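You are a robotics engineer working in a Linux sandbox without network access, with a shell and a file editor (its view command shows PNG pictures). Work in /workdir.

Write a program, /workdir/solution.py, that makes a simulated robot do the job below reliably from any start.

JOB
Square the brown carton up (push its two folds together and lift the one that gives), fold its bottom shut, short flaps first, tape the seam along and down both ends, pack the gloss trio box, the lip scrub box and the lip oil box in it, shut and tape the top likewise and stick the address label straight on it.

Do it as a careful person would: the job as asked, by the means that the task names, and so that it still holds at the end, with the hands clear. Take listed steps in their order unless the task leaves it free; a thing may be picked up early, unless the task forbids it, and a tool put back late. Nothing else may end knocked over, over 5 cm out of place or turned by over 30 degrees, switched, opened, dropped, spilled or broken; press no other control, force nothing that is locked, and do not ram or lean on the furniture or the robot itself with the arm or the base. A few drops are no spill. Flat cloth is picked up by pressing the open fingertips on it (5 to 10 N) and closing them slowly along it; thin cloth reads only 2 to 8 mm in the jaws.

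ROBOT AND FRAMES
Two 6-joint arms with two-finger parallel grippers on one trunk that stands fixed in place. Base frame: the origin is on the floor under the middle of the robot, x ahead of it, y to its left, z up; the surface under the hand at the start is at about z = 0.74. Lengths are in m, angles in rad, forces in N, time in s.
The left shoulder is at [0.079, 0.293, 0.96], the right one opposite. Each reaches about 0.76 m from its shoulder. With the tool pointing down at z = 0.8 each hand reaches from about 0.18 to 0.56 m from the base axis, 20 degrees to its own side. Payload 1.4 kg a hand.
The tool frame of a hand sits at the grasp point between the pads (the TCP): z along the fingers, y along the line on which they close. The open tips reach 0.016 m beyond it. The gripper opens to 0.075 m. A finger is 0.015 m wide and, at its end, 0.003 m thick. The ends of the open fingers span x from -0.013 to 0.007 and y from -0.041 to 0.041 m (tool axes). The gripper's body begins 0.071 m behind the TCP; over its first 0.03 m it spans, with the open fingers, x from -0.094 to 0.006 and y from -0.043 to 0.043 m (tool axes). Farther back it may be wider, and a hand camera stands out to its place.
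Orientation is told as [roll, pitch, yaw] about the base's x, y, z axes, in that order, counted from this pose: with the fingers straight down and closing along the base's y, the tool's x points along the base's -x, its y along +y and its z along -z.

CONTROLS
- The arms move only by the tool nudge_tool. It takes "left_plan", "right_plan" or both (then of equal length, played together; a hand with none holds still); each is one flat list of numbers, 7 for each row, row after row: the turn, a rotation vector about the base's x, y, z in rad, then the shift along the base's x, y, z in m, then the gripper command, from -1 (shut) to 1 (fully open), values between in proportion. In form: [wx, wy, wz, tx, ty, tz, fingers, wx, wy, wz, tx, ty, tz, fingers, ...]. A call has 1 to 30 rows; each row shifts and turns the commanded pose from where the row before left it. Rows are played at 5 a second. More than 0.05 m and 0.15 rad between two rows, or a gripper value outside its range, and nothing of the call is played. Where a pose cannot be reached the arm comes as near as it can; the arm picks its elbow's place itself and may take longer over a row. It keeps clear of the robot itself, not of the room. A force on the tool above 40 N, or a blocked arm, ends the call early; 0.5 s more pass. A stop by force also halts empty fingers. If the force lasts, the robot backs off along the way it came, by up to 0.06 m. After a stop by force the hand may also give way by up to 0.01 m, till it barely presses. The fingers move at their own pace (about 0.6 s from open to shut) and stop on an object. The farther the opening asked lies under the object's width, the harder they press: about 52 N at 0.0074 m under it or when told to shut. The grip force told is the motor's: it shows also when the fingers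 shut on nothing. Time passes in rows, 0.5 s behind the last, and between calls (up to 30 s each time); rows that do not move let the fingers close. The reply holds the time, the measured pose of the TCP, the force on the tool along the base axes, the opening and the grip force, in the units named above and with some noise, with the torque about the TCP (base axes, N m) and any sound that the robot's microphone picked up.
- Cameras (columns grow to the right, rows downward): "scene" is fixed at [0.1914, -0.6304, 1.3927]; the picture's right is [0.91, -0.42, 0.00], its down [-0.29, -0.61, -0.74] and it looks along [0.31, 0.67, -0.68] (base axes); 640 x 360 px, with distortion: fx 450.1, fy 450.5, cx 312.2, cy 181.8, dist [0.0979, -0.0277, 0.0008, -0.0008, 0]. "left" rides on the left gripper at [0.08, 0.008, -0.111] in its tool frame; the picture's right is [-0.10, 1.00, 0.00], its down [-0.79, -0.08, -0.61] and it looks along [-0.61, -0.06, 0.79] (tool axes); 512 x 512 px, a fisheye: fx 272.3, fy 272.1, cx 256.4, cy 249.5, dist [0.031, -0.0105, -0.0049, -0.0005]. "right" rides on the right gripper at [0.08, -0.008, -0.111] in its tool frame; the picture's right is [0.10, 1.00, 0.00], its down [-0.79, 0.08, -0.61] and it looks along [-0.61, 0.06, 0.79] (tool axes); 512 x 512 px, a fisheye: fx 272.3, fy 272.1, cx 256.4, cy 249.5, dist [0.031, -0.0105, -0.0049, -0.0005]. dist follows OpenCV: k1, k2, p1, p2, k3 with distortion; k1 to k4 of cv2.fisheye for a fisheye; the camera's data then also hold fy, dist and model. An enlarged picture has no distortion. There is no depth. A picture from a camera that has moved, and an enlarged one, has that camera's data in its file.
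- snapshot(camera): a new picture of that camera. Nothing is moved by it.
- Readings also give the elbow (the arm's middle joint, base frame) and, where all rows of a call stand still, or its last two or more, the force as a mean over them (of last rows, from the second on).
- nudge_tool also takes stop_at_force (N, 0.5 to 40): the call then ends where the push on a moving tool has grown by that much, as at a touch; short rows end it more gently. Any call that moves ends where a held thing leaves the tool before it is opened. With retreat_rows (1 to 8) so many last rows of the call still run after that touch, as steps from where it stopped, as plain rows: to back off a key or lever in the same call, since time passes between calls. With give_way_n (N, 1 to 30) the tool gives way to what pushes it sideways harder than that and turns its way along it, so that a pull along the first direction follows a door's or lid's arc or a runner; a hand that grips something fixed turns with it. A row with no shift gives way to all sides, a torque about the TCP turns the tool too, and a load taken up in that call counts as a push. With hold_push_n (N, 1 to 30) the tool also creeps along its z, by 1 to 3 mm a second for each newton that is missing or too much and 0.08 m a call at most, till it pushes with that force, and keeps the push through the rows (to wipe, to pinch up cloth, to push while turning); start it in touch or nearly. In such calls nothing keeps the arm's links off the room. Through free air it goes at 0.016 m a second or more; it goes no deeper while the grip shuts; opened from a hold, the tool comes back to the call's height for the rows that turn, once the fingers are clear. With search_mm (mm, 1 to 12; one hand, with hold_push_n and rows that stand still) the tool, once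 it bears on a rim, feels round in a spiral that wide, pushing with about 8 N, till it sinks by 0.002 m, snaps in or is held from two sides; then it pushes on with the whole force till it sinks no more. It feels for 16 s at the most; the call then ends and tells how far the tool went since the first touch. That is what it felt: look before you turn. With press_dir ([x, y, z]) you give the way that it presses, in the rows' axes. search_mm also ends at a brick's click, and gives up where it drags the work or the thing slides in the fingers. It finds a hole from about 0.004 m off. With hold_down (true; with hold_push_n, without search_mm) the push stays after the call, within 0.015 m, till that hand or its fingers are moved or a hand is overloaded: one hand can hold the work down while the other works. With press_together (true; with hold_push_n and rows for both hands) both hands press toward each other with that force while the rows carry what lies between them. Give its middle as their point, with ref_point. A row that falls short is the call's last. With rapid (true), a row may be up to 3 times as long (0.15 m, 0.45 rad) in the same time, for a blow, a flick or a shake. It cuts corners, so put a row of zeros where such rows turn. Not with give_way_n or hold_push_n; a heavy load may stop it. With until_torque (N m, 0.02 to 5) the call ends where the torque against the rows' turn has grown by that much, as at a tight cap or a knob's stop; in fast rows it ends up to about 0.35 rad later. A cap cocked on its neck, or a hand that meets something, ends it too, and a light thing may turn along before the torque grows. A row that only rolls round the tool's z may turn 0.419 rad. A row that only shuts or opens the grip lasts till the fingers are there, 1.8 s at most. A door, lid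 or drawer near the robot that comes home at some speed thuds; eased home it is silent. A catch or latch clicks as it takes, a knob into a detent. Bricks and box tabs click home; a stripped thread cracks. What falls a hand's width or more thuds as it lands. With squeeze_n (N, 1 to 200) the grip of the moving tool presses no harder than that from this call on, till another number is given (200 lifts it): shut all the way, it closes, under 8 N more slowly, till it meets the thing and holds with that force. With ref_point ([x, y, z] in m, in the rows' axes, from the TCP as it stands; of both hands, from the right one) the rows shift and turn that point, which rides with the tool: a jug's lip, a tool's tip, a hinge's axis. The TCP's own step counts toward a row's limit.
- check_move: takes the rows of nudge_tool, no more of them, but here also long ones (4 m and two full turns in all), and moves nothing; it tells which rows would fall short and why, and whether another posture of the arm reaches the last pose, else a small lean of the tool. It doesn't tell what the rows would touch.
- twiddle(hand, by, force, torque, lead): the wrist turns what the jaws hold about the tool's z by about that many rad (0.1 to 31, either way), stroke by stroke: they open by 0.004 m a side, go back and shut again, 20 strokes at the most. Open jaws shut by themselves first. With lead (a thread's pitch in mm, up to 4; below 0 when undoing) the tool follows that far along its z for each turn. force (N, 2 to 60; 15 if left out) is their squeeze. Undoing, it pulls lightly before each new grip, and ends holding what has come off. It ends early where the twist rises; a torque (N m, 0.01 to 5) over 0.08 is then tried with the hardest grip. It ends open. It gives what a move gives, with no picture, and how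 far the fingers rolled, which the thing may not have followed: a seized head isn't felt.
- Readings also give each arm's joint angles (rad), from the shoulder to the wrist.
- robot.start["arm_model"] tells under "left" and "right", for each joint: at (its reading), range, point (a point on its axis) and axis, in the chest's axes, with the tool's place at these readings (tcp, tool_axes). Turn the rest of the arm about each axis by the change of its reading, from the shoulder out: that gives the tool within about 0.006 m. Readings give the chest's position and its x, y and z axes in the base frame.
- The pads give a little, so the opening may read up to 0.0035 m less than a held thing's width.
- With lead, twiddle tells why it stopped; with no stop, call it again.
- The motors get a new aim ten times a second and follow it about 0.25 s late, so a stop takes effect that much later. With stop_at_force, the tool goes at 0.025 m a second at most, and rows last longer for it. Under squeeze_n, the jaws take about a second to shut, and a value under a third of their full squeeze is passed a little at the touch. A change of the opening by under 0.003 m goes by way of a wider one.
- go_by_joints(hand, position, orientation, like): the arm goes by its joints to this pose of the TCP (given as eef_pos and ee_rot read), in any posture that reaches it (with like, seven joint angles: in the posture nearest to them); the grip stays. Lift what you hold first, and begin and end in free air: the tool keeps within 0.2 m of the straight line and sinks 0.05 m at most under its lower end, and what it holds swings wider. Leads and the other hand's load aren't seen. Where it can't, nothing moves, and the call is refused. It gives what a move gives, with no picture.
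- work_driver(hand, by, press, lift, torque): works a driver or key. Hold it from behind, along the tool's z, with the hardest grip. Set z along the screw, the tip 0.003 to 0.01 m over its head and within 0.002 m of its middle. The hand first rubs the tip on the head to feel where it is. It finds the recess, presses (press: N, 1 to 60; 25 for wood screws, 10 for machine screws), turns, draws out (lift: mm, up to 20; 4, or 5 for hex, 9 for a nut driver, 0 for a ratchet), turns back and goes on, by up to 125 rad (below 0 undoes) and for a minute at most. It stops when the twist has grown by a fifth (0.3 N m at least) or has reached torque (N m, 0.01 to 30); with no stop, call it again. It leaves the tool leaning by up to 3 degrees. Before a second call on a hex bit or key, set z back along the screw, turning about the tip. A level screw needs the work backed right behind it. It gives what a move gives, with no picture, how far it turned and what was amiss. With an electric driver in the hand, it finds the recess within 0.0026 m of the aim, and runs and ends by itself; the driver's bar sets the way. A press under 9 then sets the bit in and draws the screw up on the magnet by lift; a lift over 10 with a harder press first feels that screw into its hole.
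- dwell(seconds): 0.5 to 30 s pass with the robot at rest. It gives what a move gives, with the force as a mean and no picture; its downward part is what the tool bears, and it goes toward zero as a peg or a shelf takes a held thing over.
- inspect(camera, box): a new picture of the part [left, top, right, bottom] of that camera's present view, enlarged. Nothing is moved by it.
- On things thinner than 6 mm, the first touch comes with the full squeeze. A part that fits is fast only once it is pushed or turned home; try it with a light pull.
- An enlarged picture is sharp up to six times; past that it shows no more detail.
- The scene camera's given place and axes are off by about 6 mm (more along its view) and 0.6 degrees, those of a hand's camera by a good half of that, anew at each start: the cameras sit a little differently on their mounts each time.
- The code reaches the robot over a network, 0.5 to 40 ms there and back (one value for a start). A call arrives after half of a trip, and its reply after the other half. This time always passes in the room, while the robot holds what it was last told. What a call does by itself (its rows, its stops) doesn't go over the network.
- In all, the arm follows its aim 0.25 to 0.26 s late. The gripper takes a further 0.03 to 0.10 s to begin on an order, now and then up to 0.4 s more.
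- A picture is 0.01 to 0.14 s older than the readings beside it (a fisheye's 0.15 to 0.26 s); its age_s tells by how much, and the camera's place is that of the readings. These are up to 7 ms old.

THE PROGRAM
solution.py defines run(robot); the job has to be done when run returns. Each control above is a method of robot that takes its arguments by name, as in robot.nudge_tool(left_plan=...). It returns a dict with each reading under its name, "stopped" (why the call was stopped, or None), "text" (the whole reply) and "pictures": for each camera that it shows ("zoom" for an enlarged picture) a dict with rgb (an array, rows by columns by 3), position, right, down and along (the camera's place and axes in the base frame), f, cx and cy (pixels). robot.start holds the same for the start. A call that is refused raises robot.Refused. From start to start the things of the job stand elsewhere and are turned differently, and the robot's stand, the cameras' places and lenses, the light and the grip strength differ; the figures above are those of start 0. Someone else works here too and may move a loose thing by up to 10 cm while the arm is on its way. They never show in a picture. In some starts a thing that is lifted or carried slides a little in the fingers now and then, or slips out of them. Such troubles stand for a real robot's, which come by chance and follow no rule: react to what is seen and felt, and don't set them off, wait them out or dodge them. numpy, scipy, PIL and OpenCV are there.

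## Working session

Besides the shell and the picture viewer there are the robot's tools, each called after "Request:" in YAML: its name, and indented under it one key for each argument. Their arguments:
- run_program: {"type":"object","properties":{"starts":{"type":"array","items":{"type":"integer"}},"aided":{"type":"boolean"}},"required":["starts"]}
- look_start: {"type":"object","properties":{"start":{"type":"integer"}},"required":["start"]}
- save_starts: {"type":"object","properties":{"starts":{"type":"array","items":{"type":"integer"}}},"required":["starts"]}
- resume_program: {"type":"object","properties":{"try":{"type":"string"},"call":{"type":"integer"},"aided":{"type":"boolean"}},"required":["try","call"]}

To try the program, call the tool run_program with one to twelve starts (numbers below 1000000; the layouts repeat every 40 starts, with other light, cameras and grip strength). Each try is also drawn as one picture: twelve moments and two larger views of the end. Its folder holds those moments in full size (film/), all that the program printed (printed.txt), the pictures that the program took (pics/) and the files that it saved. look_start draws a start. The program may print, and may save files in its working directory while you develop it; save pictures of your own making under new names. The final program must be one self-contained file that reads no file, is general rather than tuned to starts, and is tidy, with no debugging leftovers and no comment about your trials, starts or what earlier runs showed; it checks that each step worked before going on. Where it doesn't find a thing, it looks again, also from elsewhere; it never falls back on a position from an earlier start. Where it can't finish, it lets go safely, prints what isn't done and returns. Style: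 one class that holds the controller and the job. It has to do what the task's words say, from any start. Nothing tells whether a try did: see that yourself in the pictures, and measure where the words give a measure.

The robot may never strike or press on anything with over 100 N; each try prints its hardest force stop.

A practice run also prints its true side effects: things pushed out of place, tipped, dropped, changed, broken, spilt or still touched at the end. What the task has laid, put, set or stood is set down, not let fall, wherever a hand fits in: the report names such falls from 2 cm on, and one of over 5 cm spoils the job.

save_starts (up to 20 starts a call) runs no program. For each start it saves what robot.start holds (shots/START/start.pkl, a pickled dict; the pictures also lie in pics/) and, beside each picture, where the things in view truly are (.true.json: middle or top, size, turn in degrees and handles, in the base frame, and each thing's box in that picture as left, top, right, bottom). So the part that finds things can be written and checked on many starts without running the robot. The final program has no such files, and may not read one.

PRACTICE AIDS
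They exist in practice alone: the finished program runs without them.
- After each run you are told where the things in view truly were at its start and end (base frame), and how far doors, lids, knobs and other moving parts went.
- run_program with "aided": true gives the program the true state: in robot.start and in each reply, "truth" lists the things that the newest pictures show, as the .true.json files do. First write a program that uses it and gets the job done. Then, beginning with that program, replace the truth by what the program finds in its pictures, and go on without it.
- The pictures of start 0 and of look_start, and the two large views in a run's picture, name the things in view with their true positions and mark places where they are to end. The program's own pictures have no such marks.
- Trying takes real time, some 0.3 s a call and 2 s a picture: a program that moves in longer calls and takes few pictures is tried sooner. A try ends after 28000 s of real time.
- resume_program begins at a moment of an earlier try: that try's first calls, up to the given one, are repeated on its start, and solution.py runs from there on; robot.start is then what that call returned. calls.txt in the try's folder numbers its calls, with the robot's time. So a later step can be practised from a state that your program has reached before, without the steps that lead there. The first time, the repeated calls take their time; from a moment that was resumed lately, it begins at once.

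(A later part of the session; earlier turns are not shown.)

```bash
cd /workdir; cat src/c_move.py
```

```text
class Packer:
    """The controller and the job."""

    def __init__(self, robot):
        self.robot, self.reading = robot, robot.start
        self.rng = np.random.default_rng(0)
        self.error = {h: np.zeros(18) for h in HANDS}
        self.arm = dict(ARMS)
        self.wood = {h: np.zeros(3) for h in HANDS}
        self.bias = {h: np.zeros(6) for h in HANDS}
        self.held = {h: None for h in HANDS}
        self.sent = {h: self.read_pose(h) for h in HANDS}
        self.target, self.mount = {}, {}
        for h in HANDS:
            self.stay(h, opening(self.width(h)))
        self.room = dict(FIXTURES)
        self.table_top = self.carton = self.gun_home = self.zone = None
        self.spots, self.heard = {}, ''

    # ------------------------------------------------------------ moving

    def read_pose(self, h):
        R = Rotation.from_euler('xyz', self.reading[h + '_ee_rot']).as_matrix() * vec(-1, 1, -1)
        return np.array(self.reading[h + '_eef_pos']), R

    def joints(self, h):
        return inverse(ARMS[h], *self.read_pose(h))[0] + self.error[h][:6]

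    def pose(self, h):
        return Way(*forward(self.arm[h], self.joints(h))[:2])

    def wanted(self, h):
        return Way(*forward(self.arm[h], self.target[h].q)[:2])

    def lag(self, h, at=TIP):
        """How far the tool's point `at` has still to go to where it is wanted."""
        wanted, pose = self.wanted(h), self.pose(h)
        return wanted.p + wanted.R @ at - pose.p - pose.R @ at

    def width(self, h):
        return self.reading[h + '_grip_width']

    def stay(self, h, grip):
        """Makes the posture in which the arm stands its target."""
        self.target[h] = Target(self.joints(h), np.zeros(6), np.zeros(6), grip)
        self.bias[h] = np.zeros(6)

    def wait(self, seconds):
        self.reading = self.robot.dwell(seconds=seconds)

    def command_for(self, h, target):
        """The pose to send so that the soft joints come to rest at the target and exert its wrench."""
        J, held, sag = jacobian(self.arm[h], target.q), self.held[h], 0
        if held:
            arm = forward(self.arm[h], target.q)[1] @ held.balls[:, :3].mean(0)
            sag = held.weight * np.r_[EZ, np.cross(arm, EZ)] @ J / STIFFNESS
            sag = sag * min(.045 / length(J[:3] @ sag), 1)
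        friction = FRICTION * vec(1, 1 + 1.05 * max(np.sin(target.q[1]), -.3), 1, 1, 1, 1)
        extra = self.bias[h] + friction * target.side + target.wrench @ J / STIFFNESS + sag
        if held:
            extra = extra * min(.063 / length(J[:3] @ extra), 1)
        q = target.q - self.error[h][:6] + extra
        return forward(ARMS[h], np.clip(q, LIMITS[:, 0] + .005, LIMITS[:, 1] - .005))[:2]

    def trim(self, h, free=(), at=TIP):
        """Makes up for what the joints trail by, but not for a trail of the point `at` along the directions `free`."""
        target = self.target[h]
        error = target.q - self.joints(h)
        if len(free):
            J = jacobian(self.arm[h], target.q)
            N = np.array(free) @ (J[:3] + np.cross(J[3:].T, self.wanted(h).R @ at).T)
            error = error - (N / STIFFNESS).T @ np.linalg.solve((N / STIFFNESS) @ N.T, N @ error)
        most = vec(4, 4, 4, 12, 12, 12) * DEG
        self.bias[h] = np.clip(self.bias[h] + .7 * error, -most, most)
        self.target[h] = target._replace(side=np.clip(target.side + error / (.4 * DEG), -1, 1))

    def settle(self, *hands):
        """Trims the arms till they stand where they are wanted."""
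        for _ in range(4):
            off = [h for h in hands if length(self.lag(h)) > .004]
            for h in off:
                self.trim(h)
            if off:
                self.play([{h: self.target[h] for h in off}] * 2)

    @staticmethod
    def next_target(before, q, wrench, grip):
        return Target(q, np.clip(before.side + (q - before.q) / (.15 * DEG), -1, 1), wrench, grip)

    def rows_for(self, targets):
        """Up to a call's rows for the targets: each hand's numbers, the poses that they command, and the target's index."""
        rows, sent = [], {h: self.sent[h] for h in targets[0]}
        for i, target in enumerate(targets[:30]):
            step = {}
            for h in sent:
                p, R = self.command_for(h, target[h])
                step[h] = np.r_[turn_of(R @ sent[h][1].T), p - sent[h][0]]
            n = int(max(max(length(x[:3]) / .149, length(x[3:]) / .0495) for x in step.values())) + 1
            if len(rows) + n > 30:
                break
            for _ in range(n):
                sent = {h: (sent[h][0] + x[3:] / n, turn(x[:3] / n) @ sent[h][1]) for h, x in step.items()}
                rows.append(({h: [*map(float, x / n), float(target[h].grip)] for h, x in step.items()}, sent, i))
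        return rows

    def play(self, targets):
        """Sends a list of joint targets, one for each moving hand in each row.

        It goes on past a few rows that fall short, and where an arm counts as blocked although it stands where it is wanted.
        """
        patience = 8
        while targets:
            rows = self.rows_for(targets)
            self.reading = self.robot.nudge_tool(**{h + '_plan': [x for row in rows for x in row[0][h]] for h in targets[0]})
            self.heard += ''.join(re.findall('heard: .*', self.reading['text']))
            short = dict(re.findall(r'(left|right) hand out of reach.*?row (\d+)', self.reading['text']))
            _, sent, i = rows[min(map(int, short.values()), default=len(rows)) - 1]
            self.sent.update(sent)
            self.target.update(targets[i])
            if stop := self.reading['stopped']:
                self.sent.update({h: self.read_pose(h) for h in sent})
                if 'blocked' not in stop or patience < 3 or max(length(self.lag(h)) for h in sent) > .02:
                    for h in sent:
                        self.stay(h, self.target[h].grip)
                    raise Trouble(f'a move was stopped ({stop})')
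                i, patience = i - (patience > 5), patience - 3
            for h in short:
                self.reconcile(h, 1)
            targets, patience = targets[i + 1:], patience - len(short)
            if patience < 0:
                raise Trouble('an arm cannot follow its way')

    def move(self, paths, speed=.1, spin=.6, rest=1):
        """Moves the hands together along straight lines through their waypoints."""
        paths = {h: path if isinstance(path, list) else [path] for h, path in paths.items()}
        now, targets, count = {h: self.target[h] for h in paths}, [], max(map(len, paths.values()))
        for i in range(count):
            stretches, rows = {}, 1
            for h, path in paths.items():
                way, (p0, R0) = path[min(i, len(path) - 1)], forward(self.arm[h], now[h].q)[:2]
                p, R = p0 if way.p is None else way.p, R0 if way.R is None else way.R
                force = np.zeros(3) if way.force is None else way.force
                start, rotation = p0 + R0 @ way.at, turn_of(R @ R0.T)
                shift, change = p + R @ way.at - start, np.r_[force, np.cross(R @ way.at, force)] - now[h].wrench
                stretches[h] = way, start, shift, R0, rotation, now[h], change
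                rows = max(rows, 5 * length(shift) / speed, 5 * length(rotation) / spin, length(change[:3]) / 4)
            for t in pace(rows, i == count - 1):
                for h, (way, start, shift, R0, rotation, first, change) in stretches.items():
                    R = turn(rotation * t) @ R0
                    q, margin = inverse(self.arm[h], start + shift * t - R @ way.at, R)
                    if margin < -4 * DEG:
                        raise Trouble(f'the {h} arm cannot reach a place on its way')
                    grip = first.grip if way.grip is None else way.grip
                    now[h] = self.next_target(now[h], q, first.wrench + change * t, grip)
                targets.append(dict(now))
        self.play(targets + targets[-1:] * rest)

    def jaws(self, h, grip):
        self.play([{h: self.target[h]._replace(grip=grip)}] * 5)

    def balls(self, h, q=None, grip=None):
        target = self.target[h]
        return arm_balls(self.arm[h], target.q if q is None else q, target.grip if grip is None else grip,
                         self.held[h] and self.held[h].balls)

    def clearance(self, h, q, grip=None, ignore=(), touching=False):
        """Least distance of the arm in the postures q from the room and the other arm."""
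        centres, radii = self.balls(h, q, grip)
        if touching:
            radii[FINGER_ENDS] = -1
        joints, t = forward(self.arm[h], q)[2], np.linspace(0, 1, 5)[:, None]
        boxes = [box for name, box in self.room.items() if not name.startswith(ignore)]
        gaps = [(box_gap(box, centres) - radii).min(-1) for box in boxes]
        gaps.append(ball_gap((centres[..., :-11, :], radii[:-11]), (joints[..., 1:2, :] * (1 - t) + joints[..., 2:3, :] * t, t[:, 0] * 0 + .052)))
        gaps.append(dot(joints[..., 4, :] - self.arm[h].root, heading(q[..., :1] / DEG)) - .08)
        if 'arm' not in ignore:
            gaps.append(ball_gap((centres, radii), self.balls(OTHER[h])) - .01)
        return np.min(gaps, 0)

    def postures(self, h, paths):
        return inverse(self.arm[h], np.array([[way.p for way in path] for path in paths]),
                       np.array([[way.R for way in path] for path in paths]))

    def rate(self, h, paths, ignore=(), room=.015):
        """For each path: 1 where it keeps well off the joints' limits and the room, below 0 where it does not."""
        q, margin = self.postures(h, paths)
        score = np.minimum(margin.min(1) / (20 * DEG), 1)
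        score[np.abs(np.diff(q, axis=1)).max((1, 2), initial=0) > 2.2] = -1
        some = score > 0
        if some.any():
            gap = self.clearance(h, q[some], paths[0][0].grip, ignore, True).min(1)
            score[some] = np.minimum(score[some], gap / room)
        return score

    def best_of(self, h, options, path_of, ignore=(), room=.015):
        """The best rating of an option's path, earlier options being preferred, and that option."""
        score = self.rate(h, [path_of(option) for option in options], ignore, room) - np.linspace(0, .3, len(options))
        return score.max(), options[score.argmax()]

    def choose(self, h, options, path_of, ignore=(), room=.015):
        score, option = self.best_of(h, options, path_of, ignore, room)
        if score < -.45:
            raise Trouble(f'the {h} hand finds no room for its work')
        return option

    def rate_pair(self, options, path_of, ignore=(), room=.015):
        """The best rating of two paths that the hands follow together, and each hand's option for it."""
        kept, scores, balls = [], [], []
        for h in HANDS:
            paths = [path_of(h, option) for option in options[h]]
            score = self.rate(h, paths, ignore + ('arm',), room) - np.linspace(0, .3, len(paths))
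            best = np.argsort(-score)[:30]
            kept.append([options[h][i] for i in best])
            scores.append(score[best])
            balls.append(self.balls(h, self.postures(h, [paths[i] for i in best])[0], paths[0][0].grip))
        gaps = np.array([ball_gap((centres, balls[0][1]), balls[1]).min(-1) for centres in balls[0][0]])
        worst = np.minimum(np.minimum.outer(*scores), gaps / .025)
        i, j = np.unravel_index(np.argmax(worst + .1 * np.add.outer(*scores)), worst.shape)
        return worst[i, j], {'left': kept[0][i], 'right': kept[1][j]}

    def choose_pair(self, options, path_of, ignore=(), room=.015):
        score, chosen = self.rate_pair(options, path_of, ignore, room)
        if score < -.4:
            raise Trouble('the two hands find no room for their work')
        return chosen

    def route(self, h, goal, grip):
        """The postures by which the arm gets to the goal and keeps off everything."""
        start, t = self.target[h].q, np.linspace(0, 1, 16)[:, None]
        ends = self.clearance(h, np.array([start, goal]), grip)

        def cost(*via):
            legs = list(zip((start, *via), (*via, goal)))
            q = np.concatenate([a + (b - a) * t for a, b in legs])
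            p = forward(self.arm[h], q)[0]
            need = np.minimum(ends[0] + .3 * length(p - p[0]), ends[1] + .3 * length(p - p[-1])) - .003
            lack = (np.minimum(need, .03) - self.clearance(h, q, grip)).max()
            return max(lack, 0), sum(np.abs(b - a).max() for a, b in legs)

        best, best_via = cost(), []
        for i in range(600):
            if best[0] == 0 and (i == 0 or i > 50):
                break
            if len(best_via) and i % 2:
                around, spread = best_via, .3
            else:
                shares = vec(.5) if i % 4 else vec(.1, .9)
                around, spread = start + (goal - start) * shares[:, None] + vec(0, -.15, -.1, 0, 0, 0), 1
            via = around + spread * vec(.3, .35, .35, .35, .3, .15) * self.rng.normal(size=around.shape)
            via = np.clip(via, LIMITS[:, 0] + .25, LIMITS[:, 1] - .25)
            tried = cost(*via)
            if tried < best:
                best, best_via = tried, via
        if best[0] > .015:
            raise Trouble(f'the {h} arm finds no free way')
        return [*best_via, goal]

    def go(self, h, way, spin=.9):
        """Takes the hand through free air to the waypoint."""
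        goal, margin = inverse(self.arm[h], way.p, way.R)
        if margin < -2 * DEG:
            raise Trouble(f'the {h} arm cannot reach its place')
        now, targets = self.target[h], []
        grip = now.grip if way.grip is None or self.held[h] else way.grip
        self.bias[h] = np.zeros(6)
        for q in self.route(h, goal, max(grip, now.grip)):
            q0 = now.q
            rows = max(5 * (np.abs(q - q0) * vec(1, 1, 1, .8, .8, .7)).max() / spin,
                       length(forward(self.arm[h], q)[0] - forward(self.arm[h], q0)[0]) / (.06 * spin), 1)
            for t in pace(rows, q is goal):
                now = self.next_target(now, q0 + (q - q0) * t, np.zeros(6), grip)
                targets.append({h: now})
        self.play(targets + targets[-1:])
        self.reconcile(h, .1 if self.held[h] else .2)

    def reconcile(self, h, share):
        """Draws the record of the commanded pose, which rows only add to, toward the pose that the arm bears out."""
        (p, R), (p0, R0) = self.command_for(h, self.target[h]._replace(q=self.joints(h))), self.sent[h]
        self.sent[h] = p0 + share * (p - p0), turn(share * turn_of(R @ R0.T)) @ R0

    def meet(self, ways):
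        """Takes the hands to their waypoints, the left one first; the right one makes way for it if need be."""
        goal = inverse(self.arm['left'], ways['left'].p, ways['left'].R)[0]
        if ball_gap(self.balls('left', goal), self.balls('right')) < .03:
            self.rest('right')
        for h, way in ways.items():
            self.go(h, way)
        self.settle(*ways)

    def arrive(self, h, way, spin=.9):
        self.go(h, way, spin)
        self.settle(h)
```

```bash
cd /workdir; cat src/d_see.py
```

```text
    # ------------------------------------------------------------ looking

    def view_of(self, h):
        picture, (p, R) = self.reading['pictures'][h], self.read_pose(h)
        axes = np.c_[picture['right'], picture['down'], picture['along']]
        self.mount[h] = Camera((picture['position'] - p) @ R, R.T @ axes,
                               [picture[k] for k in ('f', 'fy', 'cx', 'cy')] + list(picture['dist']))
        view = View(h, inverse(ARMS[h], p, R)[0], self.mount[h], np.log(picture['rgb'].astype(np.float32) + 8))
        camera, blind = self.camera(view), blind_spots(view.mount, opening(self.width(h)), view.image.shape[:2])
        centres, radii = self.balls(OTHER[h])
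        sizes = 1.2 * camera.lens[0] * (radii + .012) / length(centres - camera.p)
        for pixel, size in zip(project(camera, centres), sizes):
            cv2.circle(blind, pixel.astype(int), int(size), 1, -1)
        view.image[blind > 0] = np.nan
        return view

    def snap(self, h):
        self.wait(.5)
        self.reading = {**self.reading, **self.robot.snapshot(camera=h)}
        return self.view_of(h)

    def camera(self, view):
        return camera_of(view, self.error[view.hand])

    def perch(self, h, azimuth, pitch, z=1.01):
        """A waypoint high over the near part of the table; the azimuth counts outward."""
        out = heading(azimuth if h == 'left' else -azimuth)
        return Way(at_height(ARMS[h].root + out * .26, z), frame_zx(mix(-EZ, out, pitch), -out), 1)

    def rest(self, h):
        self.go(h, self.perch(h, -5 if h == 'left' else 25, 15))

    def glance(self, h, azimuth, pitch):
        self.go(h, self.perch(h, azimuth, pitch))
        return self.snap(h)

    def view_ways(self, h, centre, leans, distances, ease=.7):
        """Waypoints within easy reach from which the camera looks at the centre."""
        draws = self.rng.uniform((0, 0, leans[0], distances[0]), (360, 360, leans[1], distances[1]), (2500, 4))
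        ways = [gaze_at(centre, mix(-EZ, heading(a), lean), distance, heading(b)) for a, b, lean, distance in draws]
        score = self.rate(h, [[way] for way in ways], room=.045)
        ways = [way for way, x in zip(ways, score) if x > min(ease, score.max() - .1)]
        if score.max() < .3:
            raise Trouble(f'the {h} camera cannot be brought near enough')
        return ways, np.array([inverse(self.arm[h], way.p, way.R)[0] for way in ways])

    def look(self, h, points, leans=(0, 60), ignore=(), side=EZ, ease=.7):
        """A picture, rather from that side, in which as many of the points as may be are in clear sight."""
        centre = points.mean(0)
        ways, q = self.view_ways(h, centre, leans, length(points - centre).max() + vec(.13, .33), ease)
        blind = cv2.dilate(blind_spots(self.mount[h], 1, (512, 512)), np.ones((25, 25)))
        cameras = [carried(self.mount[h], way.p, way.R) for way in ways]
        pixels = np.array([project(camera, points) for camera in cameras])
        columns, rows = np.moveaxis(np.clip(pixels, 10, 501).astype(int), -1, 0)
        lost = (blind[rows, columns] > 0) | (np.abs(pixels - 256) > 246).any(-1)
        solids = [box for name, box in self.room.items() if not name.startswith(('table', *ignore))]
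        lost |= np.array([hidden(camera.p, points, solids) for camera in cameras])
        rays = np.array([camera.p - centre for camera in cameras])
        cost = lost.mean(1) + .12 * np.abs(q - self.target[h].q).max(1) + .7 * length(rays) - .3 * unit(rays) @ side
        self.go(h, ways[cost.argmin()])
        return self.snap(h)

    def tints_at(self, view, points, solids=()):
        camera = self.camera(view)
        found = tints(colours(cv2.blur(view.image, (3, 3)), project(camera, points))) - self.wood[view.hand]
        found[hidden(camera.p, points, solids)] = np.nan
        return found

    def chart(self, views, colour, points):
        """How like the colour each point is, from -.5 to .5; 0 where it is not seen."""
        total, weights = 0, .03 if colour == 'wood' else 1e-4
        for view in views:
            like = likeness(self.tints_at(view, points, [self.room['trunk']]), colour) - .5
            weight = np.isfinite(like) * unit(self.camera(view).p - points)[..., 2] ** 4
            total, weights = total + np.nan_to_num(like) * weight, weights + weight
        return (total / weights).astype(np.float32)

    def seek(self, name, views, guess, within, turns=None):
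        """Where the thing's colours are best seen round the guess, and how well."""
        thing = THINGS[name]
        cell = .0035 + .015 * min(thing.half[:2])
        points = square_grid(int((within + thing.half.max()) / cell), cell) + guess.c
        allowed = length(points - guess.c) < within
        charts = [self.chart(views, mark.colour, points + EZ * mark.middle[2]) for mark in thing.marks]
        if name == 'table':
            charts = [np.maximum(charts[0], -.1)]
        else:
            allowed &= self.on_table(points, 0)
        yaws = yaw_of(guess.R[:, 0]) + vec(*(thing.turns if turns is None else turns))
        score, index, yaw = best_match(charts, cell, thing.marks, yaws, allowed)
        return Box(points.reshape(-1, 3)[index], yawed(yaw), thing.half), score

    def fit(self, views, names, model, spreads, reach, wobble=WOBBLE):
        images = [(view.image, cut_out(view.image, self.wood[view.hand], names) if names else view.image) for view in views]
        return fit_edges(images, [self.camera(view) for view in views], model, spreads, reach, self.rng, wobble)

    def fit_thing(self, name, box, views, spread, reach, wobble=WOBBLE):
        """The thing's box, shifted and turned so that its edges lie on those in the pictures, and the fit."""
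        def box_at(x):
            return Box(box.c + vec(x[0], x[1], 0), yawed(x[2]) @ box.R, box.half)

        def model(x, eye):
            edges, solids = THINGS[name].shape((eye - box.c) @ box.R)
            c, R, _ = box_at(x)
            return placed(edges, c, R), [moved(solid, c, R) for solid in solids]

        fit = self.fit(views, THINGS[name].colours, model, vec(1, 1, .7 / box.half[0] / DEG) * spread, reach, wobble)
        return box_at(fit.x), fit

    def gauge(self, h, centre, count):
        """Pictures of the centre from postures that differ as much as they can."""
        ways, q = self.view_ways(h, centre, (0, 52), (.25, .4))
        J = np.array([np.c_[jacobian(self.arm[h], x), np.eye(6)[:, :2] * .5] for x in q]) * vec(10, 10, 10, 3, 3, 3)[:, None]
        known, chosen, views = np.eye(8), [], []
        for _ in range(count):
            gains = known + np.swapaxes(J, 1, 2) @ J
            chosen.append(np.argmax(np.linalg.slogdet(gains)[1] - 9 * np.isin(range(len(q)), chosen)))
            known = gains[chosen[-1]]
        for i in sorted(chosen, key=lambda i: q[i, 5]):
            self.go(h, ways[i])
            views.append(self.snap(h))
        self.rest(h)
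        return views

    def calibrate(self, views, anew):
        """Finds the errors of the arms and their cameras from pictures of the flat carton."""
        start, sights = self.room['flat carton'], []
        if anew:
            guess = start._replace(R=self.table_top.R @ yawed(-90))
            boxes = [self.seek('flat carton', [view], guess, .13)[0] for view in views]
            start = min(boxes, key=lambda box: np.median([apart(box, other) for other in boxes]))
        for view in views:
            box = self.seek('flat carton', [view], start, .1, range(-16, 17, 4))[0] if anew else start
            fit = self.fit_thing('flat carton', box, [view], 1e-6, 40 if anew else 20, WOBBLE * (12 if anew else 2.5))[1]
            if np.nanmean(fit.support) > .2 and np.isfinite(fit.support).mean() > .45:
                doubt = np.linalg.inv(fit.information[3:, 3:] + np.eye(6) * 1e3) + np.diag(WOBBLE * .7) ** 2
                camera = carried(fit.cameras[0], -box.c @ box.R, box.R.T)
                sights.append((view, camera, np.linalg.cholesky(np.linalg.inv(doubt))))
        if not sights:
            raise Trouble('the flat carton is not seen')

        def unpack(x):
            box = Box(start.c + vec(x[0], x[1], 0) * .1, yawed(x[2] * 20) @ start.R, start.half)
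            return box, dict(zip(HANDS, x[3:].reshape(2, -1) * ERROR_SPREADS))

        def misses(x):
            (box, error), rows = unpack(x), []
            for view, camera, weights in sights:
                seen, due = carried(camera, box.c, box.R), camera_of(view, error[view.hand])
                rows.append(np.r_[(due.p - seen.p) @ seen.R, turn_of(seen.R.T @ due.R)] @ weights)
            return np.array(rows)

        x = np.zeros(3 + 2 * len(ERROR_SPREADS))
        J = np.stack([(misses(step) - misses(x)) * 100 for step in np.eye(len(x)) * .01], -1)
        for _ in range(15):
            miss = misses(x)
            trust = 1 / (1 + (length(miss) / max(5, 1.5 * np.median(length(miss)))) ** 2)
            weighted = (J * trust[:, None, None]).reshape(-1, len(x))
            x -= np.linalg.solve(weighted.T @ weighted + np.eye(len(x)), weighted.T @ (miss * trust[:, None]).ravel() + x)
        if min(sum(sight[0].hand == h and off < 9 for sight, off in zip(sights, length(miss))) for h in HANDS) < 5:
            raise Trouble('the flat carton is not seen well enough to gauge the arms')
        self.room['flat carton'], self.error = unpack(x)
        for h in HANDS:
            self.arm[h] = arm_of(h, self.error[h])
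            self.stay(h, 1)
        return length(miss)

    def on_table(self, points, margin):
        table = self.table_top
        return (np.abs((points - table.c) @ table.R)[..., :2] < table.half[:2] - margin).all(-1)

    def chart_room(self, views):
        """Finds the table, with the walls and the clutter beside it, and the leaflet."""
        self.table_top = c, R, half = self.seek('table', views, block((.55, -.15, TABLE), (0, 0, 0)), .3)[0]
        self.room['side wall'] = moved(block((.3, half[1] + .2, 0), (1, .2, 1)), c, R)
        self.room['rear wall'] = moved(block((half[0] + .2, 0, 0), (.2, 1, 1)), c, R)
        self.room['clutter'] = moved(block((0, -half[1] - .3, 0), (.4, .24, .12)), c, R)
        c, R, _ = self.seek('leaflet', views, Box(c + R[:, 0] * .14, R @ yawed(-90), half), .16)[0]
        self.room['leaflet'] = moved(block((0, .02, .16), (.23, .025, .17)), c, R @ turn(-34 * DEG * EX))

    def gauge_wood(self, views):
        """The tint of the table's wood in each camera: it is brighter than most of what lies before the robot."""
        for h in HANDS:
            found = np.vstack([self.tints_at(view, square_grid(30, .01) * (.7, 1.2, 0) + (.45, -.12, TABLE)).reshape(-1, 3)
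                               for view in views if view.hand == h])
            found = found[np.isfinite(found[:, 0])]
            low, high = np.percentile(found[:, 0], (55, 90))
            self.wood[h] = self.wood[h] + np.median(found[(found[:, 0] > low) & (found[:, 0] < high)], 0)

    def overview(self, glances):
        self.rest('right')
        views = []
        for h in HANDS:
            views += [self.glance(h, *aim) for aim in glances[h]]
            self.rest(h)
        return views

    def find(self, name, views):
        """Seeks a thing all over the table, in further pictures if need be."""
        R = self.room[name].R if name in self.room else self.table_top.R @ yawed(-90)
        guess = Box(self.table_top.c + EZ * THINGS[name].half[2], R, THINGS[name].half)
        for glances in (None, FURTHER_GLANCES):
            views += self.overview(glances) if glances else []
            box, score = self.seek(name, views, guess, .7)
            if score > (.2 if name in ('label feeder', 'flat carton') else .3):
                self.room[name] = box
                return
        raise Trouble(f'the {name} is not found')

    def recognize(self, name, views):
        """Takes the thing's place from pictures that show it from near by; tells whether it was where it was thought."""
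        before = self.room[name]
        box, score = self.seek(name, views, before, .13)
        box, fit = self.fit_thing(name, box, views, *((.004, 14) if name in BOXES else (.008, 24)))
        if score < .24 or np.nanmean(fit.support) < .15:
            return None
        self.room[name] = box
        return apart(before, box)

    def locate(self, name, *hands):
        """Looks at a thing from near by, again if it has been moved, and all over the table if it is gone."""
        for _ in range(4):
            moved_by = self.recognize(name, [self.look(h, corners(self.room[name]), ignore=[name]) for h in hands])
            if moved_by is None:
                self.find(name, self.overview(GLANCES))
            elif moved_by < .045:
                return self.room[name]
        raise Trouble(f'the {name} is not seen clearly')

    def see_gun_in_hand(self):
        """Corrects the grasp by what the gun has slid and turned in the jaws."""
        view, (name, _, grasp, _, _), (p, R) = self.snap('right'), self.held['right'], self.pose('right')[:2]

        def grasp_at(x):
            return grasp._replace(p=grasp.p + vec(x[0], 0, x[1]), R=turn(EY * x[2] * DEG) @ grasp.R)

        def model(x, eye):
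            axes = R @ grasp_at(x).R.T
            return placed(GUN_EDGES, p - axes @ grasp_at(x).p, axes), []

        fit = self.fit([view], [], model, vec(.005, .004, 1.5), 40, WOBBLE / 3)
        self.hold('right', name, self.held['right'].origin, grasp_at(fit.x))

    def set_carton(self, carton):
        self.carton = carton
        self.room.pop('flat carton', None)
        self.room.update(panels(carton))

    def fit_carton(self, guess, views, skew, flaps):
        """How well a carton near the guess fits the pictures, that carton and the cameras; skew and flaps are spreads."""
        def carton_at(x):
            return settled(Carton(guess.c + vec(x[0], x[1], 0), yawed(x[2]) @ guess.R, guess.skew + x[3],
                                  guess.flaps + vec(x[4:], OPEN)))

        def model(x, eye):
            boxes = panels(carton_at(x)).values()
            return edges_of(boxes, .016), boxes

        fit = self.fit(views, [], model, np.r_[.02, .02, 8, skew, np.ones(4) * flaps], 80)
        points = model(fit.x, None)[0].points
        cells = np.vstack([np.rint(project(camera, points) / 20) + 1000 * i for i, camera in enumerate(fit.cameras)])
        support = np.full(len(cells), np.nan)
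        np.fmax.at(support, np.unique(cells, axis=0, return_inverse=True)[1].ravel(), fit.support)
        return np.nanmean(support), carton_at(fit.x), fit.cameras

    @staticmethod
    def scan_flaps(carton, views, cameras):
        """The carton with each upper flap at the angle at which its rim and its sides lie best on edges in the pictures."""
        def with_flap(i, angle):
            flaps = carton.flaps.copy()
            flaps[0, i] = angle
            return carton._replace(flaps=flaps)

        def evidence(i, angle):
            solids, total = panels(with_flap(i, angle)), float(abs(angle - carton.flaps[0, i]) < 8)
            c, R, half = solids[f"carton upper {'short' if i < 2 else 'long'} flap {i}"]
            face, side, up = (R * half).T
            edges = joined([part for p in (c + face, c - face) for part in (
                edge(p + up - side, p + up + side, gap=half[1] / 6),
                *[edge(p + end - up * .4, p + end + up, gap=.014) for end in (side, -side)])])
            for view, camera in zip(views, cameras):
                profiles, seen = edge_profiles(view.image, *trace(camera, edges), edges.kinds, 2)
                found = np.where(seen & ~hidden(camera.p, edges.points, solids.values()), profiles.max(1) - .65, np.nan)
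                total += np.nansum(np.fmax(*found.reshape(2, -1)) * np.repeat((1, 1.5), (12, 8)))
            return total

        for i in (3, 2, 1, 0):
            if i > 1 or carton.flaps[0, 2:].min() < 70:
                carton = with_flap(i, max(range(-24, 104, 2), key=partial(evidence, i)))
        return carton

    def see_carton(self, others=(), skew=2, flaps=3):
        """Takes the carton's place and angles from new pictures; it may also be in one of the other states."""
        for _ in range(3):
            states = [self.carton, *others]
            points = np.vstack([corners(box) for box in panels(self.carton).values()])
            views = [self.look(h, points, (25, 65), ['carton']) for h in HANDS]
            fits = [self.fit_carton(state, views, skew, flaps) for state in states]
            if max(fit[0] for fit in fits) < .45:
                for c, R, *angles in states * (24 // len(states)):
                    x, y, yaw = self.rng.normal(size=3) * (.06, .06, 12)
                    fits.append(self.fit_carton(Carton(c + vec(x, y, 0), yawed(yaw) @ R, *angles), views, skew, flaps))
            support, carton, cameras = max(fits, key=lambda fit: fit[0])
            if support > .3 and carton.R[2, 2] > .5 and carton.flaps[0, 2:].min() < 80:
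                scanned = self.scan_flaps(carton, views, cameras)
                if np.abs(scanned.flaps - carton.flaps).max() > 10:
                    support, carton, _ = self.fit_carton(scanned, views, 2, 3)
            self.set_carton(carton)
            if support > .38 and length(carton.c - states[0].c) < .05 and length(turn_of(carton.R @ states[0].R.T)) < .5:
                return views
        raise Trouble('the carton is not seen clearly')

    def bare_seam(self):
        """For places 5 mm apart, along the seam and down both ends: whether they look like the card beside them."""
        (c, R, _, _), contrast = self.carton, np.nan
        along, across = np.meshgrid(np.linspace(-.145, .145, 59), (-.045, -.011, .011, .045))
        points = c + np.stack([np.clip(along, -.114, .114), across, TOP - np.maximum(np.abs(along) - .114, 0)], -1) @ R.T
        normals = np.where(np.abs(along[..., None]) > .114, np.sign(along[..., None]) * R[:, 0], EZ)
        for h, k in zip(HANDS, (-1, 1)):
            view = self.look(h, points[:, along[0] * k > .02].reshape(-1, 3), (25, 80), (), R[:, 0] * k * 4 + EZ * 2, .5)
            tint = self.tints_at(view, points, [Box(c, R, vec(.113, .083, .053))])
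            tint[dot(unit(self.camera(view).p - points), normals) < .3] = np.nan
            contrast = np.fmax(contrast, length((tint[1:3] - tint[::3]) * (.3, 1, 1)).min(0))
        return contrast < .08

    def is_taped(self):
        return np.convolve(self.bare_seam(), np.ones(3)).max() < 3

    def is_packed(self, name):
        """Whether the box's colour is seen inside the carton."""
        c, R, _, _ = self.carton
        points = c + square_grid(20, .005) * (1, .7, 0) @ R.T
        view = self.look('left', points[::8, ::8].reshape(-1, 3), (0, 25))
        like = likeness(self.tints_at(view, points, panels(self.carton).values()), THINGS[name].colours[0])
        return np.nansum(like) > 25
```

```bash
cd /workdir; sed -n 1,225p src/a_base.py | grep -v '^$' | awk 'NR>=1' | cut -c1-170 | sed -n 1,30p; grep -n -A14 '^def tip\|^def poke\|^def fan' src/a_base.py | cut -c1-170
```

```text
"""Squares up a flat carton, shuts and tapes its bottom, packs three boxes, shuts and tapes its top and labels it.
Lengths are in m. Angles are in degrees, except joint angles and rotation vectors, which are in rad.
"""
import re
from collections import namedtuple
from contextlib import suppress
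from functools import cache, partial, reduce
from itertools import product
import cv2
import numpy as np
from scipy.ndimage import gaussian_filter1d, maximum_filter1d
from scipy.spatial.transform import Rotation
EX, EY, EZ = np.eye(3)
DEG = np.pi / 180
HANDS = ('left', 'right')
OTHER = {'left': 'right', 'right': 'left'}
TABLE = .74
class Trouble(Exception):
    """A step did not go as it should."""
# ---------------------------------------------------------------- geometry
Box = namedtuple('Box', 'c R half')
def vec(*values):
    return np.array(values, float)
def dot(a, b):
    return np.einsum('...i,...i', a, b)
def length(v):
    return np.sqrt(dot(v, v))
def unit(v):
    return v / (length(v)[..., None] + 1e-12)
def cos(angle):
200:def tip(p, R, grip=None, force=None, at=TIP):
201-    """The waypoint that puts the tool's point `at` at p."""
202-    return Way(p - R @ at, R, grip, force, at)
203-
204-
205:def poke(p, R, way, force=None):
206-    """Shut fingers, with the corner of their tip that leads along `way` at p."""
207-    return tip(p, R, -1, force, TIP + np.clip(3 * way @ R, -1, 1) * vec(.006, .003, 0))
208-
209-
210-def shifted(way, shift):
211-    return way._replace(p=way.p + shift)
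212-
213-
214:def fan(z, x, spreads=(12, 24), rolls=range(0, 360, 30)):
215-    """Tool orientations round the direction z, the nearest first."""
216-    tilts = [0 * EX] + [heading(way) * spread * DEG for spread in spreads for way in range(0, 360, 45)]
217-    return [frame_zx(z, x) @ turn(tilt) @ yawed(roll) for tilt in tilts for roll in rolls]
218-
219-
220-def pace(rows, gentle_end):
221-    """The fractions of a stretch that are done after each row."""
222-    done = np.cumsum([1] * int(np.ceil(rows - .999)) + [.6, .3, .1] if gentle_end and rows > 1.5
223-                     else [1] * int(np.ceil(rows - 1e-6)))
224-    return done / done[-1]
225-
```

```bash
cd /workdir; cat src/z_dev.py | cut -c1-190
```

```text
# ================================================================ development shim (not in the final program)
import builtins, pickle, sys, os, glob, time, traceback
np.set_printoptions(precision=4, suppress=True, linewidth=200)
LOG = None
def log(*a):
    builtins.print(*a, file=LOG, flush=True)
def I(x): return ','.join(str(int(round(v))) if np.isfinite(v) else 'nan' for v in np.ravel(x))
def plain(x):
    if isinstance(x, tuple) and hasattr(x, '_fields'): return {'__nt': type(x).__name__, 'v': [plain(v) for v in x]}
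    if isinstance(x, dict): return {k: plain(v) for k, v in x.items()}
    if isinstance(x, (list, tuple)): return type(x)(plain(v) for v in x)
    return x
def unplain(x):
    if isinstance(x, dict) and '__nt' in x: return globals()[x['__nt']](*[unplain(v) for v in x['v']])
    if isinstance(x, dict): return {k: unplain(v) for k, v in x.items()}
    if isinstance(x, (list, tuple)): return type(x)(unplain(v) for v in x)
    return x
def caller(n=1):
    f = sys._getframe(2); names = []
    while f and len(names) < n:
        if f.f_code.co_name not in ('play', 'move', 'go', 'snap', 'view_of', 'attempt', '<lambda>', '<listcomp>', 'look', 'glance', 'jaws', 'choose', 'choose_pair'): names.append(f'{f.f_code
        f = f.f_back
    return '<'.join(names)
def flat_true(T):
    a = []; b = []
    for k, p in (('', (0, 0)), (' left wall', (-.03, 0)), (' back wall', (.16, 0)), (' right wall', (.19, 0)), (' back top flap', (.16, .0905)), (' back bottom flap', (.16, -.0905)), (' fron
        if 'brown carton' + k in T: a.append(complex(*p)); b.append(complex(*T['brown carton' + k]['centre'][:2]))
    if len(a) < 3: return None
    a = np.array(a); b = np.array(b); r = ((b - b.mean()) * np.conj(a - a.mean())).sum(); r /= abs(r); c = b.mean() - r * (a.mean() - .08)
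    return Box(vec(c.real, c.imag, TABLE + .007), yawed(np.angle(r) / DEG), THINGS['flat carton'].half)
SIDES = ('right', 'left', 'front', 'back')
def tube_true(T, old):
    """the true carton in its own frame (z toward the top); angles that are not listed stay as in old"""
    flaps = old.flaps.copy() if old else np.zeros((2, 4)); skew = old.skew if old else 0
    for e, end in enumerate(('top', 'bottom')):
        for i, side in enumerate(SIDES):
            if f'brown carton {side} {end} flap' in T: flaps[e, i] = T[f'brown carton {side} {end} flap']['now']
    for side, k in (('left', 1), ('right', 1), ('back', -1)):
        if f'brown carton {side} wall' in T: skew = k * (T[f'brown carton {side} wall']['now'] - 90)
    P = panels(Carton(0 * EZ, np.eye(3), skew, flaps)); a = []; b = []
    for i, side in enumerate(SIDES):
        kind = 'short' if i < 2 else 'long'
        for mine, name in ((f'carton wall {i}', f'brown carton {side} wall' if side != 'front' else 'brown carton'), (f'carton upper {kind} flap {i}', f'brown carton {side} top flap'), (f'ca
            if name in T: a.append(P[mine].c); b.append(T[name]['centre'])
    if len(a) < 4: return None
    a = np.array(a); b = np.array(b); R = Rotation.align_vectors(b - b.mean(0), a - a.mean(0))[0].as_matrix()
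    return Carton(b.mean(0) - R @ a.mean(0), R, skew, flaps)
def like(t, mine):
    """the true carton, with its axes named as in mine"""
    c, R, skew, flaps = t
    if R[:, 2] @ mine.R[:, 2] < 0: R, skew, flaps = R * vec(1, -1, -1), -skew, flaps[::-1, [0, 1, 3, 2]]
    if R[:, 0] @ mine.R[:, 0] < 0: R, flaps = R * vec(-1, -1, 1), flaps[:, [1, 0, 3, 2]]
    return Carton(c, R, skew, flaps)
class Spy:
    def __init__(s, robot): s.r, s.n, s.truth, s.start, s.Refused = robot, 0, {}, robot.start, robot.Refused; s.take(robot.start)
    def take(s, reply):
        s.fresh = {t['name']: t for t in reply.get('truth') or []}; s.truth.update(s.fresh)
        return reply
    def __getattr__(s, name):
        def call(**k):
            s.n += 1
            r = s.take(getattr(s.r, name)(**k))
            if r.get('stopped'): log('stopped', s.n, caller(4).split('<', 1)[-1], r['stopped'][:70])
            for m in re.findall('(left|right) hand out of reach.*?: (row.*)', r['text']): log('SHORT', s.n, caller(4).split('<', 1)[-1], *m)
            return r
        return call
class Dev(Packer):
    USE_TRUTH = False
    def __init__(s, robot):
        super().__init__(Spy(robot)); s.pics = 0; s.frame = (0 * EZ, np.eye(3)); s.true_tube = None; s.first = 0; s.last_step = 99; s.seen = {}; s.sups = []
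    def view_of(s, h):
        v = super().view_of(h); s.pics += 1; name = f'{s.pics:03d}_{h[0]}'; s.seen.update(s.robot.fresh)
        cv2.imwrite(name + '.png', s.reading['pictures'][h]['rgb'][:, :, ::-1])
        pickle.dump(plain(dict(view=v._replace(image=None), blind=np.packbits(np.isnan(v.image[..., 0])), truth=s.robot.truth, fresh=s.robot.fresh, state=s.state(), where=caller(3))), open(n
        return v
    def state(s): return {k: v for k, v in s.__dict__.items() if k not in ('robot', 'reading', 'rng', 'seen', 'first', 'last_step')}
    def mine(s, x): return x._replace(c=s.frame[0] + s.frame[1] @ x.c, R=s.frame[1] @ x.R)
    def true_box(s, name, T):
        if name == 'flat carton': b = flat_true(T); return b and s.mine(b)
        t = T.get(name.replace('tape', 'red tape'))
        if name == 'label feeder':
            t = T.get('address label')
            return t and s.mine(Box(vec(*t['centre']) - yawed(t['yaw']) @ LABEL.c, yawed(t['yaw']), THINGS[name].half))
        return t and s.mine(Box(vec(*t['centre']), yawed(t['yaw']), THINGS[name].half))
    def miss(s, name, T):
        t, b = s.true_box(name, T), s.room[name]
        if not t: return '?'
        return f"{I((b.c - t.c)[:2] * 1e3)} {wrap(yaw_of(b.R[:, 0]) - yaw_of(t.R[:, 0]), 90 if 'scrub' in name else 180 if 'box' in name else 360):.1f}"
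    def calibrate(s, views, anew):
        miss = super().calibrate(views, anew); t = flat_true(s.robot.truth); b = s.room['flat carton']
        if t: R = b.R @ t.R.T; s.frame = (b.c - R @ t.c, R); log('cal', len(views), I(miss), 'frame', I((b.c - t.c) * 1e3), round(yaw_of(R[:, 0]), 1))
        return miss
    def seek(s, name, views, guess, within, turns=None):
        r = super().seek(name, views, guess, within, turns); s.score = r[1]; return r
    def fit(s, *a, **k):
        r = super().fit(*a, **k); s.support = np.nanmean(r.support); return r
    def find(s, name, views):
        try: super().find(name, views)
        except Trouble:
            t = s.true_box(name, s.robot.truth); log('NOT FOUND', name)
            if not (t and s.USE_TRUTH): raise
            s.room[name] = t
        log('find', name, round(s.score, 2), s.miss(name, s.robot.truth), 'at', I(s.room[name].c[:2] * 1e3), I(yaw_of(s.room[name].R[:, 0])))
    def recognize(s, name, views):
        r = super().recognize(name, views); T = s.seen; s.seen = {}
        log(f'  #{s.pics} recognize', name, f'{s.score:.2f} {s.support:.2f} moved', r and round(r * 1e3), 'err', s.miss(name, T), 'at', I(s.room[name].c[:2] * 1e3), I(yaw_of(s.room[name].R[:
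        return r
    def look(s, h, *a, **k):
        if sys._getframe(2).f_code.co_name != 'x' and h == 'left': s.seen = {}
        return super().look(h, *a, **k)
    def fit_carton(s, *a):
        r = super().fit_carton(*a); s.sups.append(r[0]); return r
    def is_packed(s, name):
        r = super().is_packed(name); t = tube_true(s.robot.fresh, s.true_tube); T = s.robot.truth
        if t: t = like(t, s.carton._replace(R=s.frame[1].T @ s.carton.R))
        log(f'  #{s.pics} packed', r, *[f"{n.split()[1]} {I((vec(*T[n]['centre']) - t.c) @ t.R * 1e3)} {wrap(T[n]['yaw'] - yaw_of(t.R[:, 0]), 90):.0f}" for n in BOXES if t and n in s.robot.f
        return r
    def show(s, c): return f"{I(c.c * 1e3)} u{I(c.R[:, 0] * 100)} skew {c.skew:.0f} flaps {I(c.flaps[0])}/{I(c.flaps[1])}"
    def see_carton(s, *a, **k):
        guess = s.carton; s.seen = {}; s.sups = []; r = super().see_carton(*a, **k); s.support = max(s.sups); t = tube_true(s.seen, s.true_tube); c = s.carton
        if t:
            s.true_tube = t; t = like(s.mine(t), c); rot = turn_of(c.R @ t.R.T) / DEG
            log(f'  #{s.pics} carton true', s.show(t), f'| guess off {I((guess.c - t.c) * 1e3)} {I(turn_of(guess.R @ t.R.T) / DEG)} | fit {s.support:.2f}/{len(s.sups)} err', I((c.c - t.c) * 
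            if s.USE_TRUTH and (length(c.c - t.c) > .012 or length(rot) > 5 or abs(c.skew - t.skew) > 6 or np.abs(c.flaps[0] - t.flaps[0]).max() > 15):
                s.set_carton(t._replace(R=turn(-rot * DEG * vec(-1, -1, 0)) @ t.R if length(rot[:2]) < 5 else t.R)); log('     (truth used)')
        else: log(f'  #{s.pics} carton fit', s.show(c), f'{s.support:.2f}', caller())
        return r
    def play(s, targets):
        try: super().play(targets)
        except Trouble:
            log('STOP', caller(2), s.reading['time_s'], s.reading['stopped']); log({h: [I(t[h].q / DEG) for t in targets[::4]] for h in targets[0]}, {h: I(s.joints(h) / DEG) for h in HANDS})
        ang = ' '.join(''.join(w[0] for w in k.split()[2:]) + f"={t['now']:.0f}" for k, t in s.robot.fresh.items() if 'now' in t and abs(t['now']) > 3)
        builtins.print(s.robot.n, f"t{s.reading['time_s']:.0f}", caller(2), *[f"{h[0]}:{I(s.pose(h).p * 1e3)} lag{I(s.lag(h) * 1e3)} F{I(s.reading[h + '_force'])} off{length(s.sent[h][0] - s
    def roll_on(s, hold, along, over, pitch, *a):
        r = super().roll_on(hold, along, over, pitch, *a); at = s.gun_way(0, 0, 0).at
        builtins.print('     roller aim', I((along * 1e3, over * 1e3, pitch)), 'at', I(vec(*r) * 1e3), 'side', I(s.lag('right', at) @ s.carton.R[:, 1] * 1e3), s.true_roller(), file=MOVES, fl
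        return r
    def true_roller(s):
        T = s.robot.fresh; g = T.get('red tape gun'); t = tube_true(T, s.true_tube)
        if not (g and t and g.get('handles')): return ''
        t = like(t, s.carton._replace(R=s.frame[1].T @ s.carton.R)); hd = g['handles'][0]; hd = hd['at'] if isinstance(hd, dict) and 'at' in hd else hd
        try: a = (vec(*g['centre']) - t.c) @ t.R * (-1, 1, 1); b = (vec(*hd) - t.c) @ t.R * (-1, 1, 1)
        except Exception: return str(g)
        d = a - b; ang = np.arctan2(d[2], d[0]) - np.arctan2(-.017, -.0915) - np.pi
        return f"| true gun c {I(a * 1e3)} handle {I(b * 1e3)} carton {I((s.mine(t).c - s.carton.c) @ s.carton.R * 1e3)} {I(turn_of(s.mine(t).R @ s.carton.R.T) / DEG)}"
    def bare_seam(s):
        r = super().bare_seam(); log(f'  #{s.pics} seam', ''.join('.' if x else '#' for x in r)); return r
    def steps(s): return super().steps()[s.first:s.last_step + 1]
    def mark(s, i, name):
        pickle.dump(plain(dict(state=s.state(), truth=s.robot.truth, n=s.robot.n)), open(f'step{i}.pkl', 'wb'))
        for f in (LOG, MOVES): builtins.print(f"STEP {i} {name} call {s.robot.n} t{s.reading['time_s']:.0f} real {time.time() - T0:.0f}", file=f, flush=True)
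    def attempt(s, name, step):
        i = [x[0] for x in Packer.steps(s)].index(name); s.mark(i, name)
        def logged():
            try: step()
            except Trouble as t: log('TROUBLE', t, [f'{x.name}:{x.lineno}' for x in traceback.extract_tb(t.__traceback__)[1:]]); raise
        r = super().attempt(name, logged)
        if r and i == s.last_step: s.mark(i + 1, 'next')
        return r
def run(robot):
    global LOG, MOVES, T0
    LOG = open('log.txt', 'w'); MOVES = open('moves.txt', 'w'); T0 = time.time()
    s = Dev(robot); s.last_step = LAST
    if RESUME:
        d = unplain(pickle.load(open(f'/workdir/runs/{RESUME[0]}/step{RESUME[1]}.pkl', 'rb'))); s.__dict__.update(d['state']); s.first = RESUME[1]; s.robot.n = d.get('n', 316); s.robot.truth
    try: s.work()
    except Exception: log(traceback.format_exc()); raise
    finally: log(f"END call {s.robot.n} t{s.reading['time_s']:.0f} real {time.time() - T0:.0f}")
```

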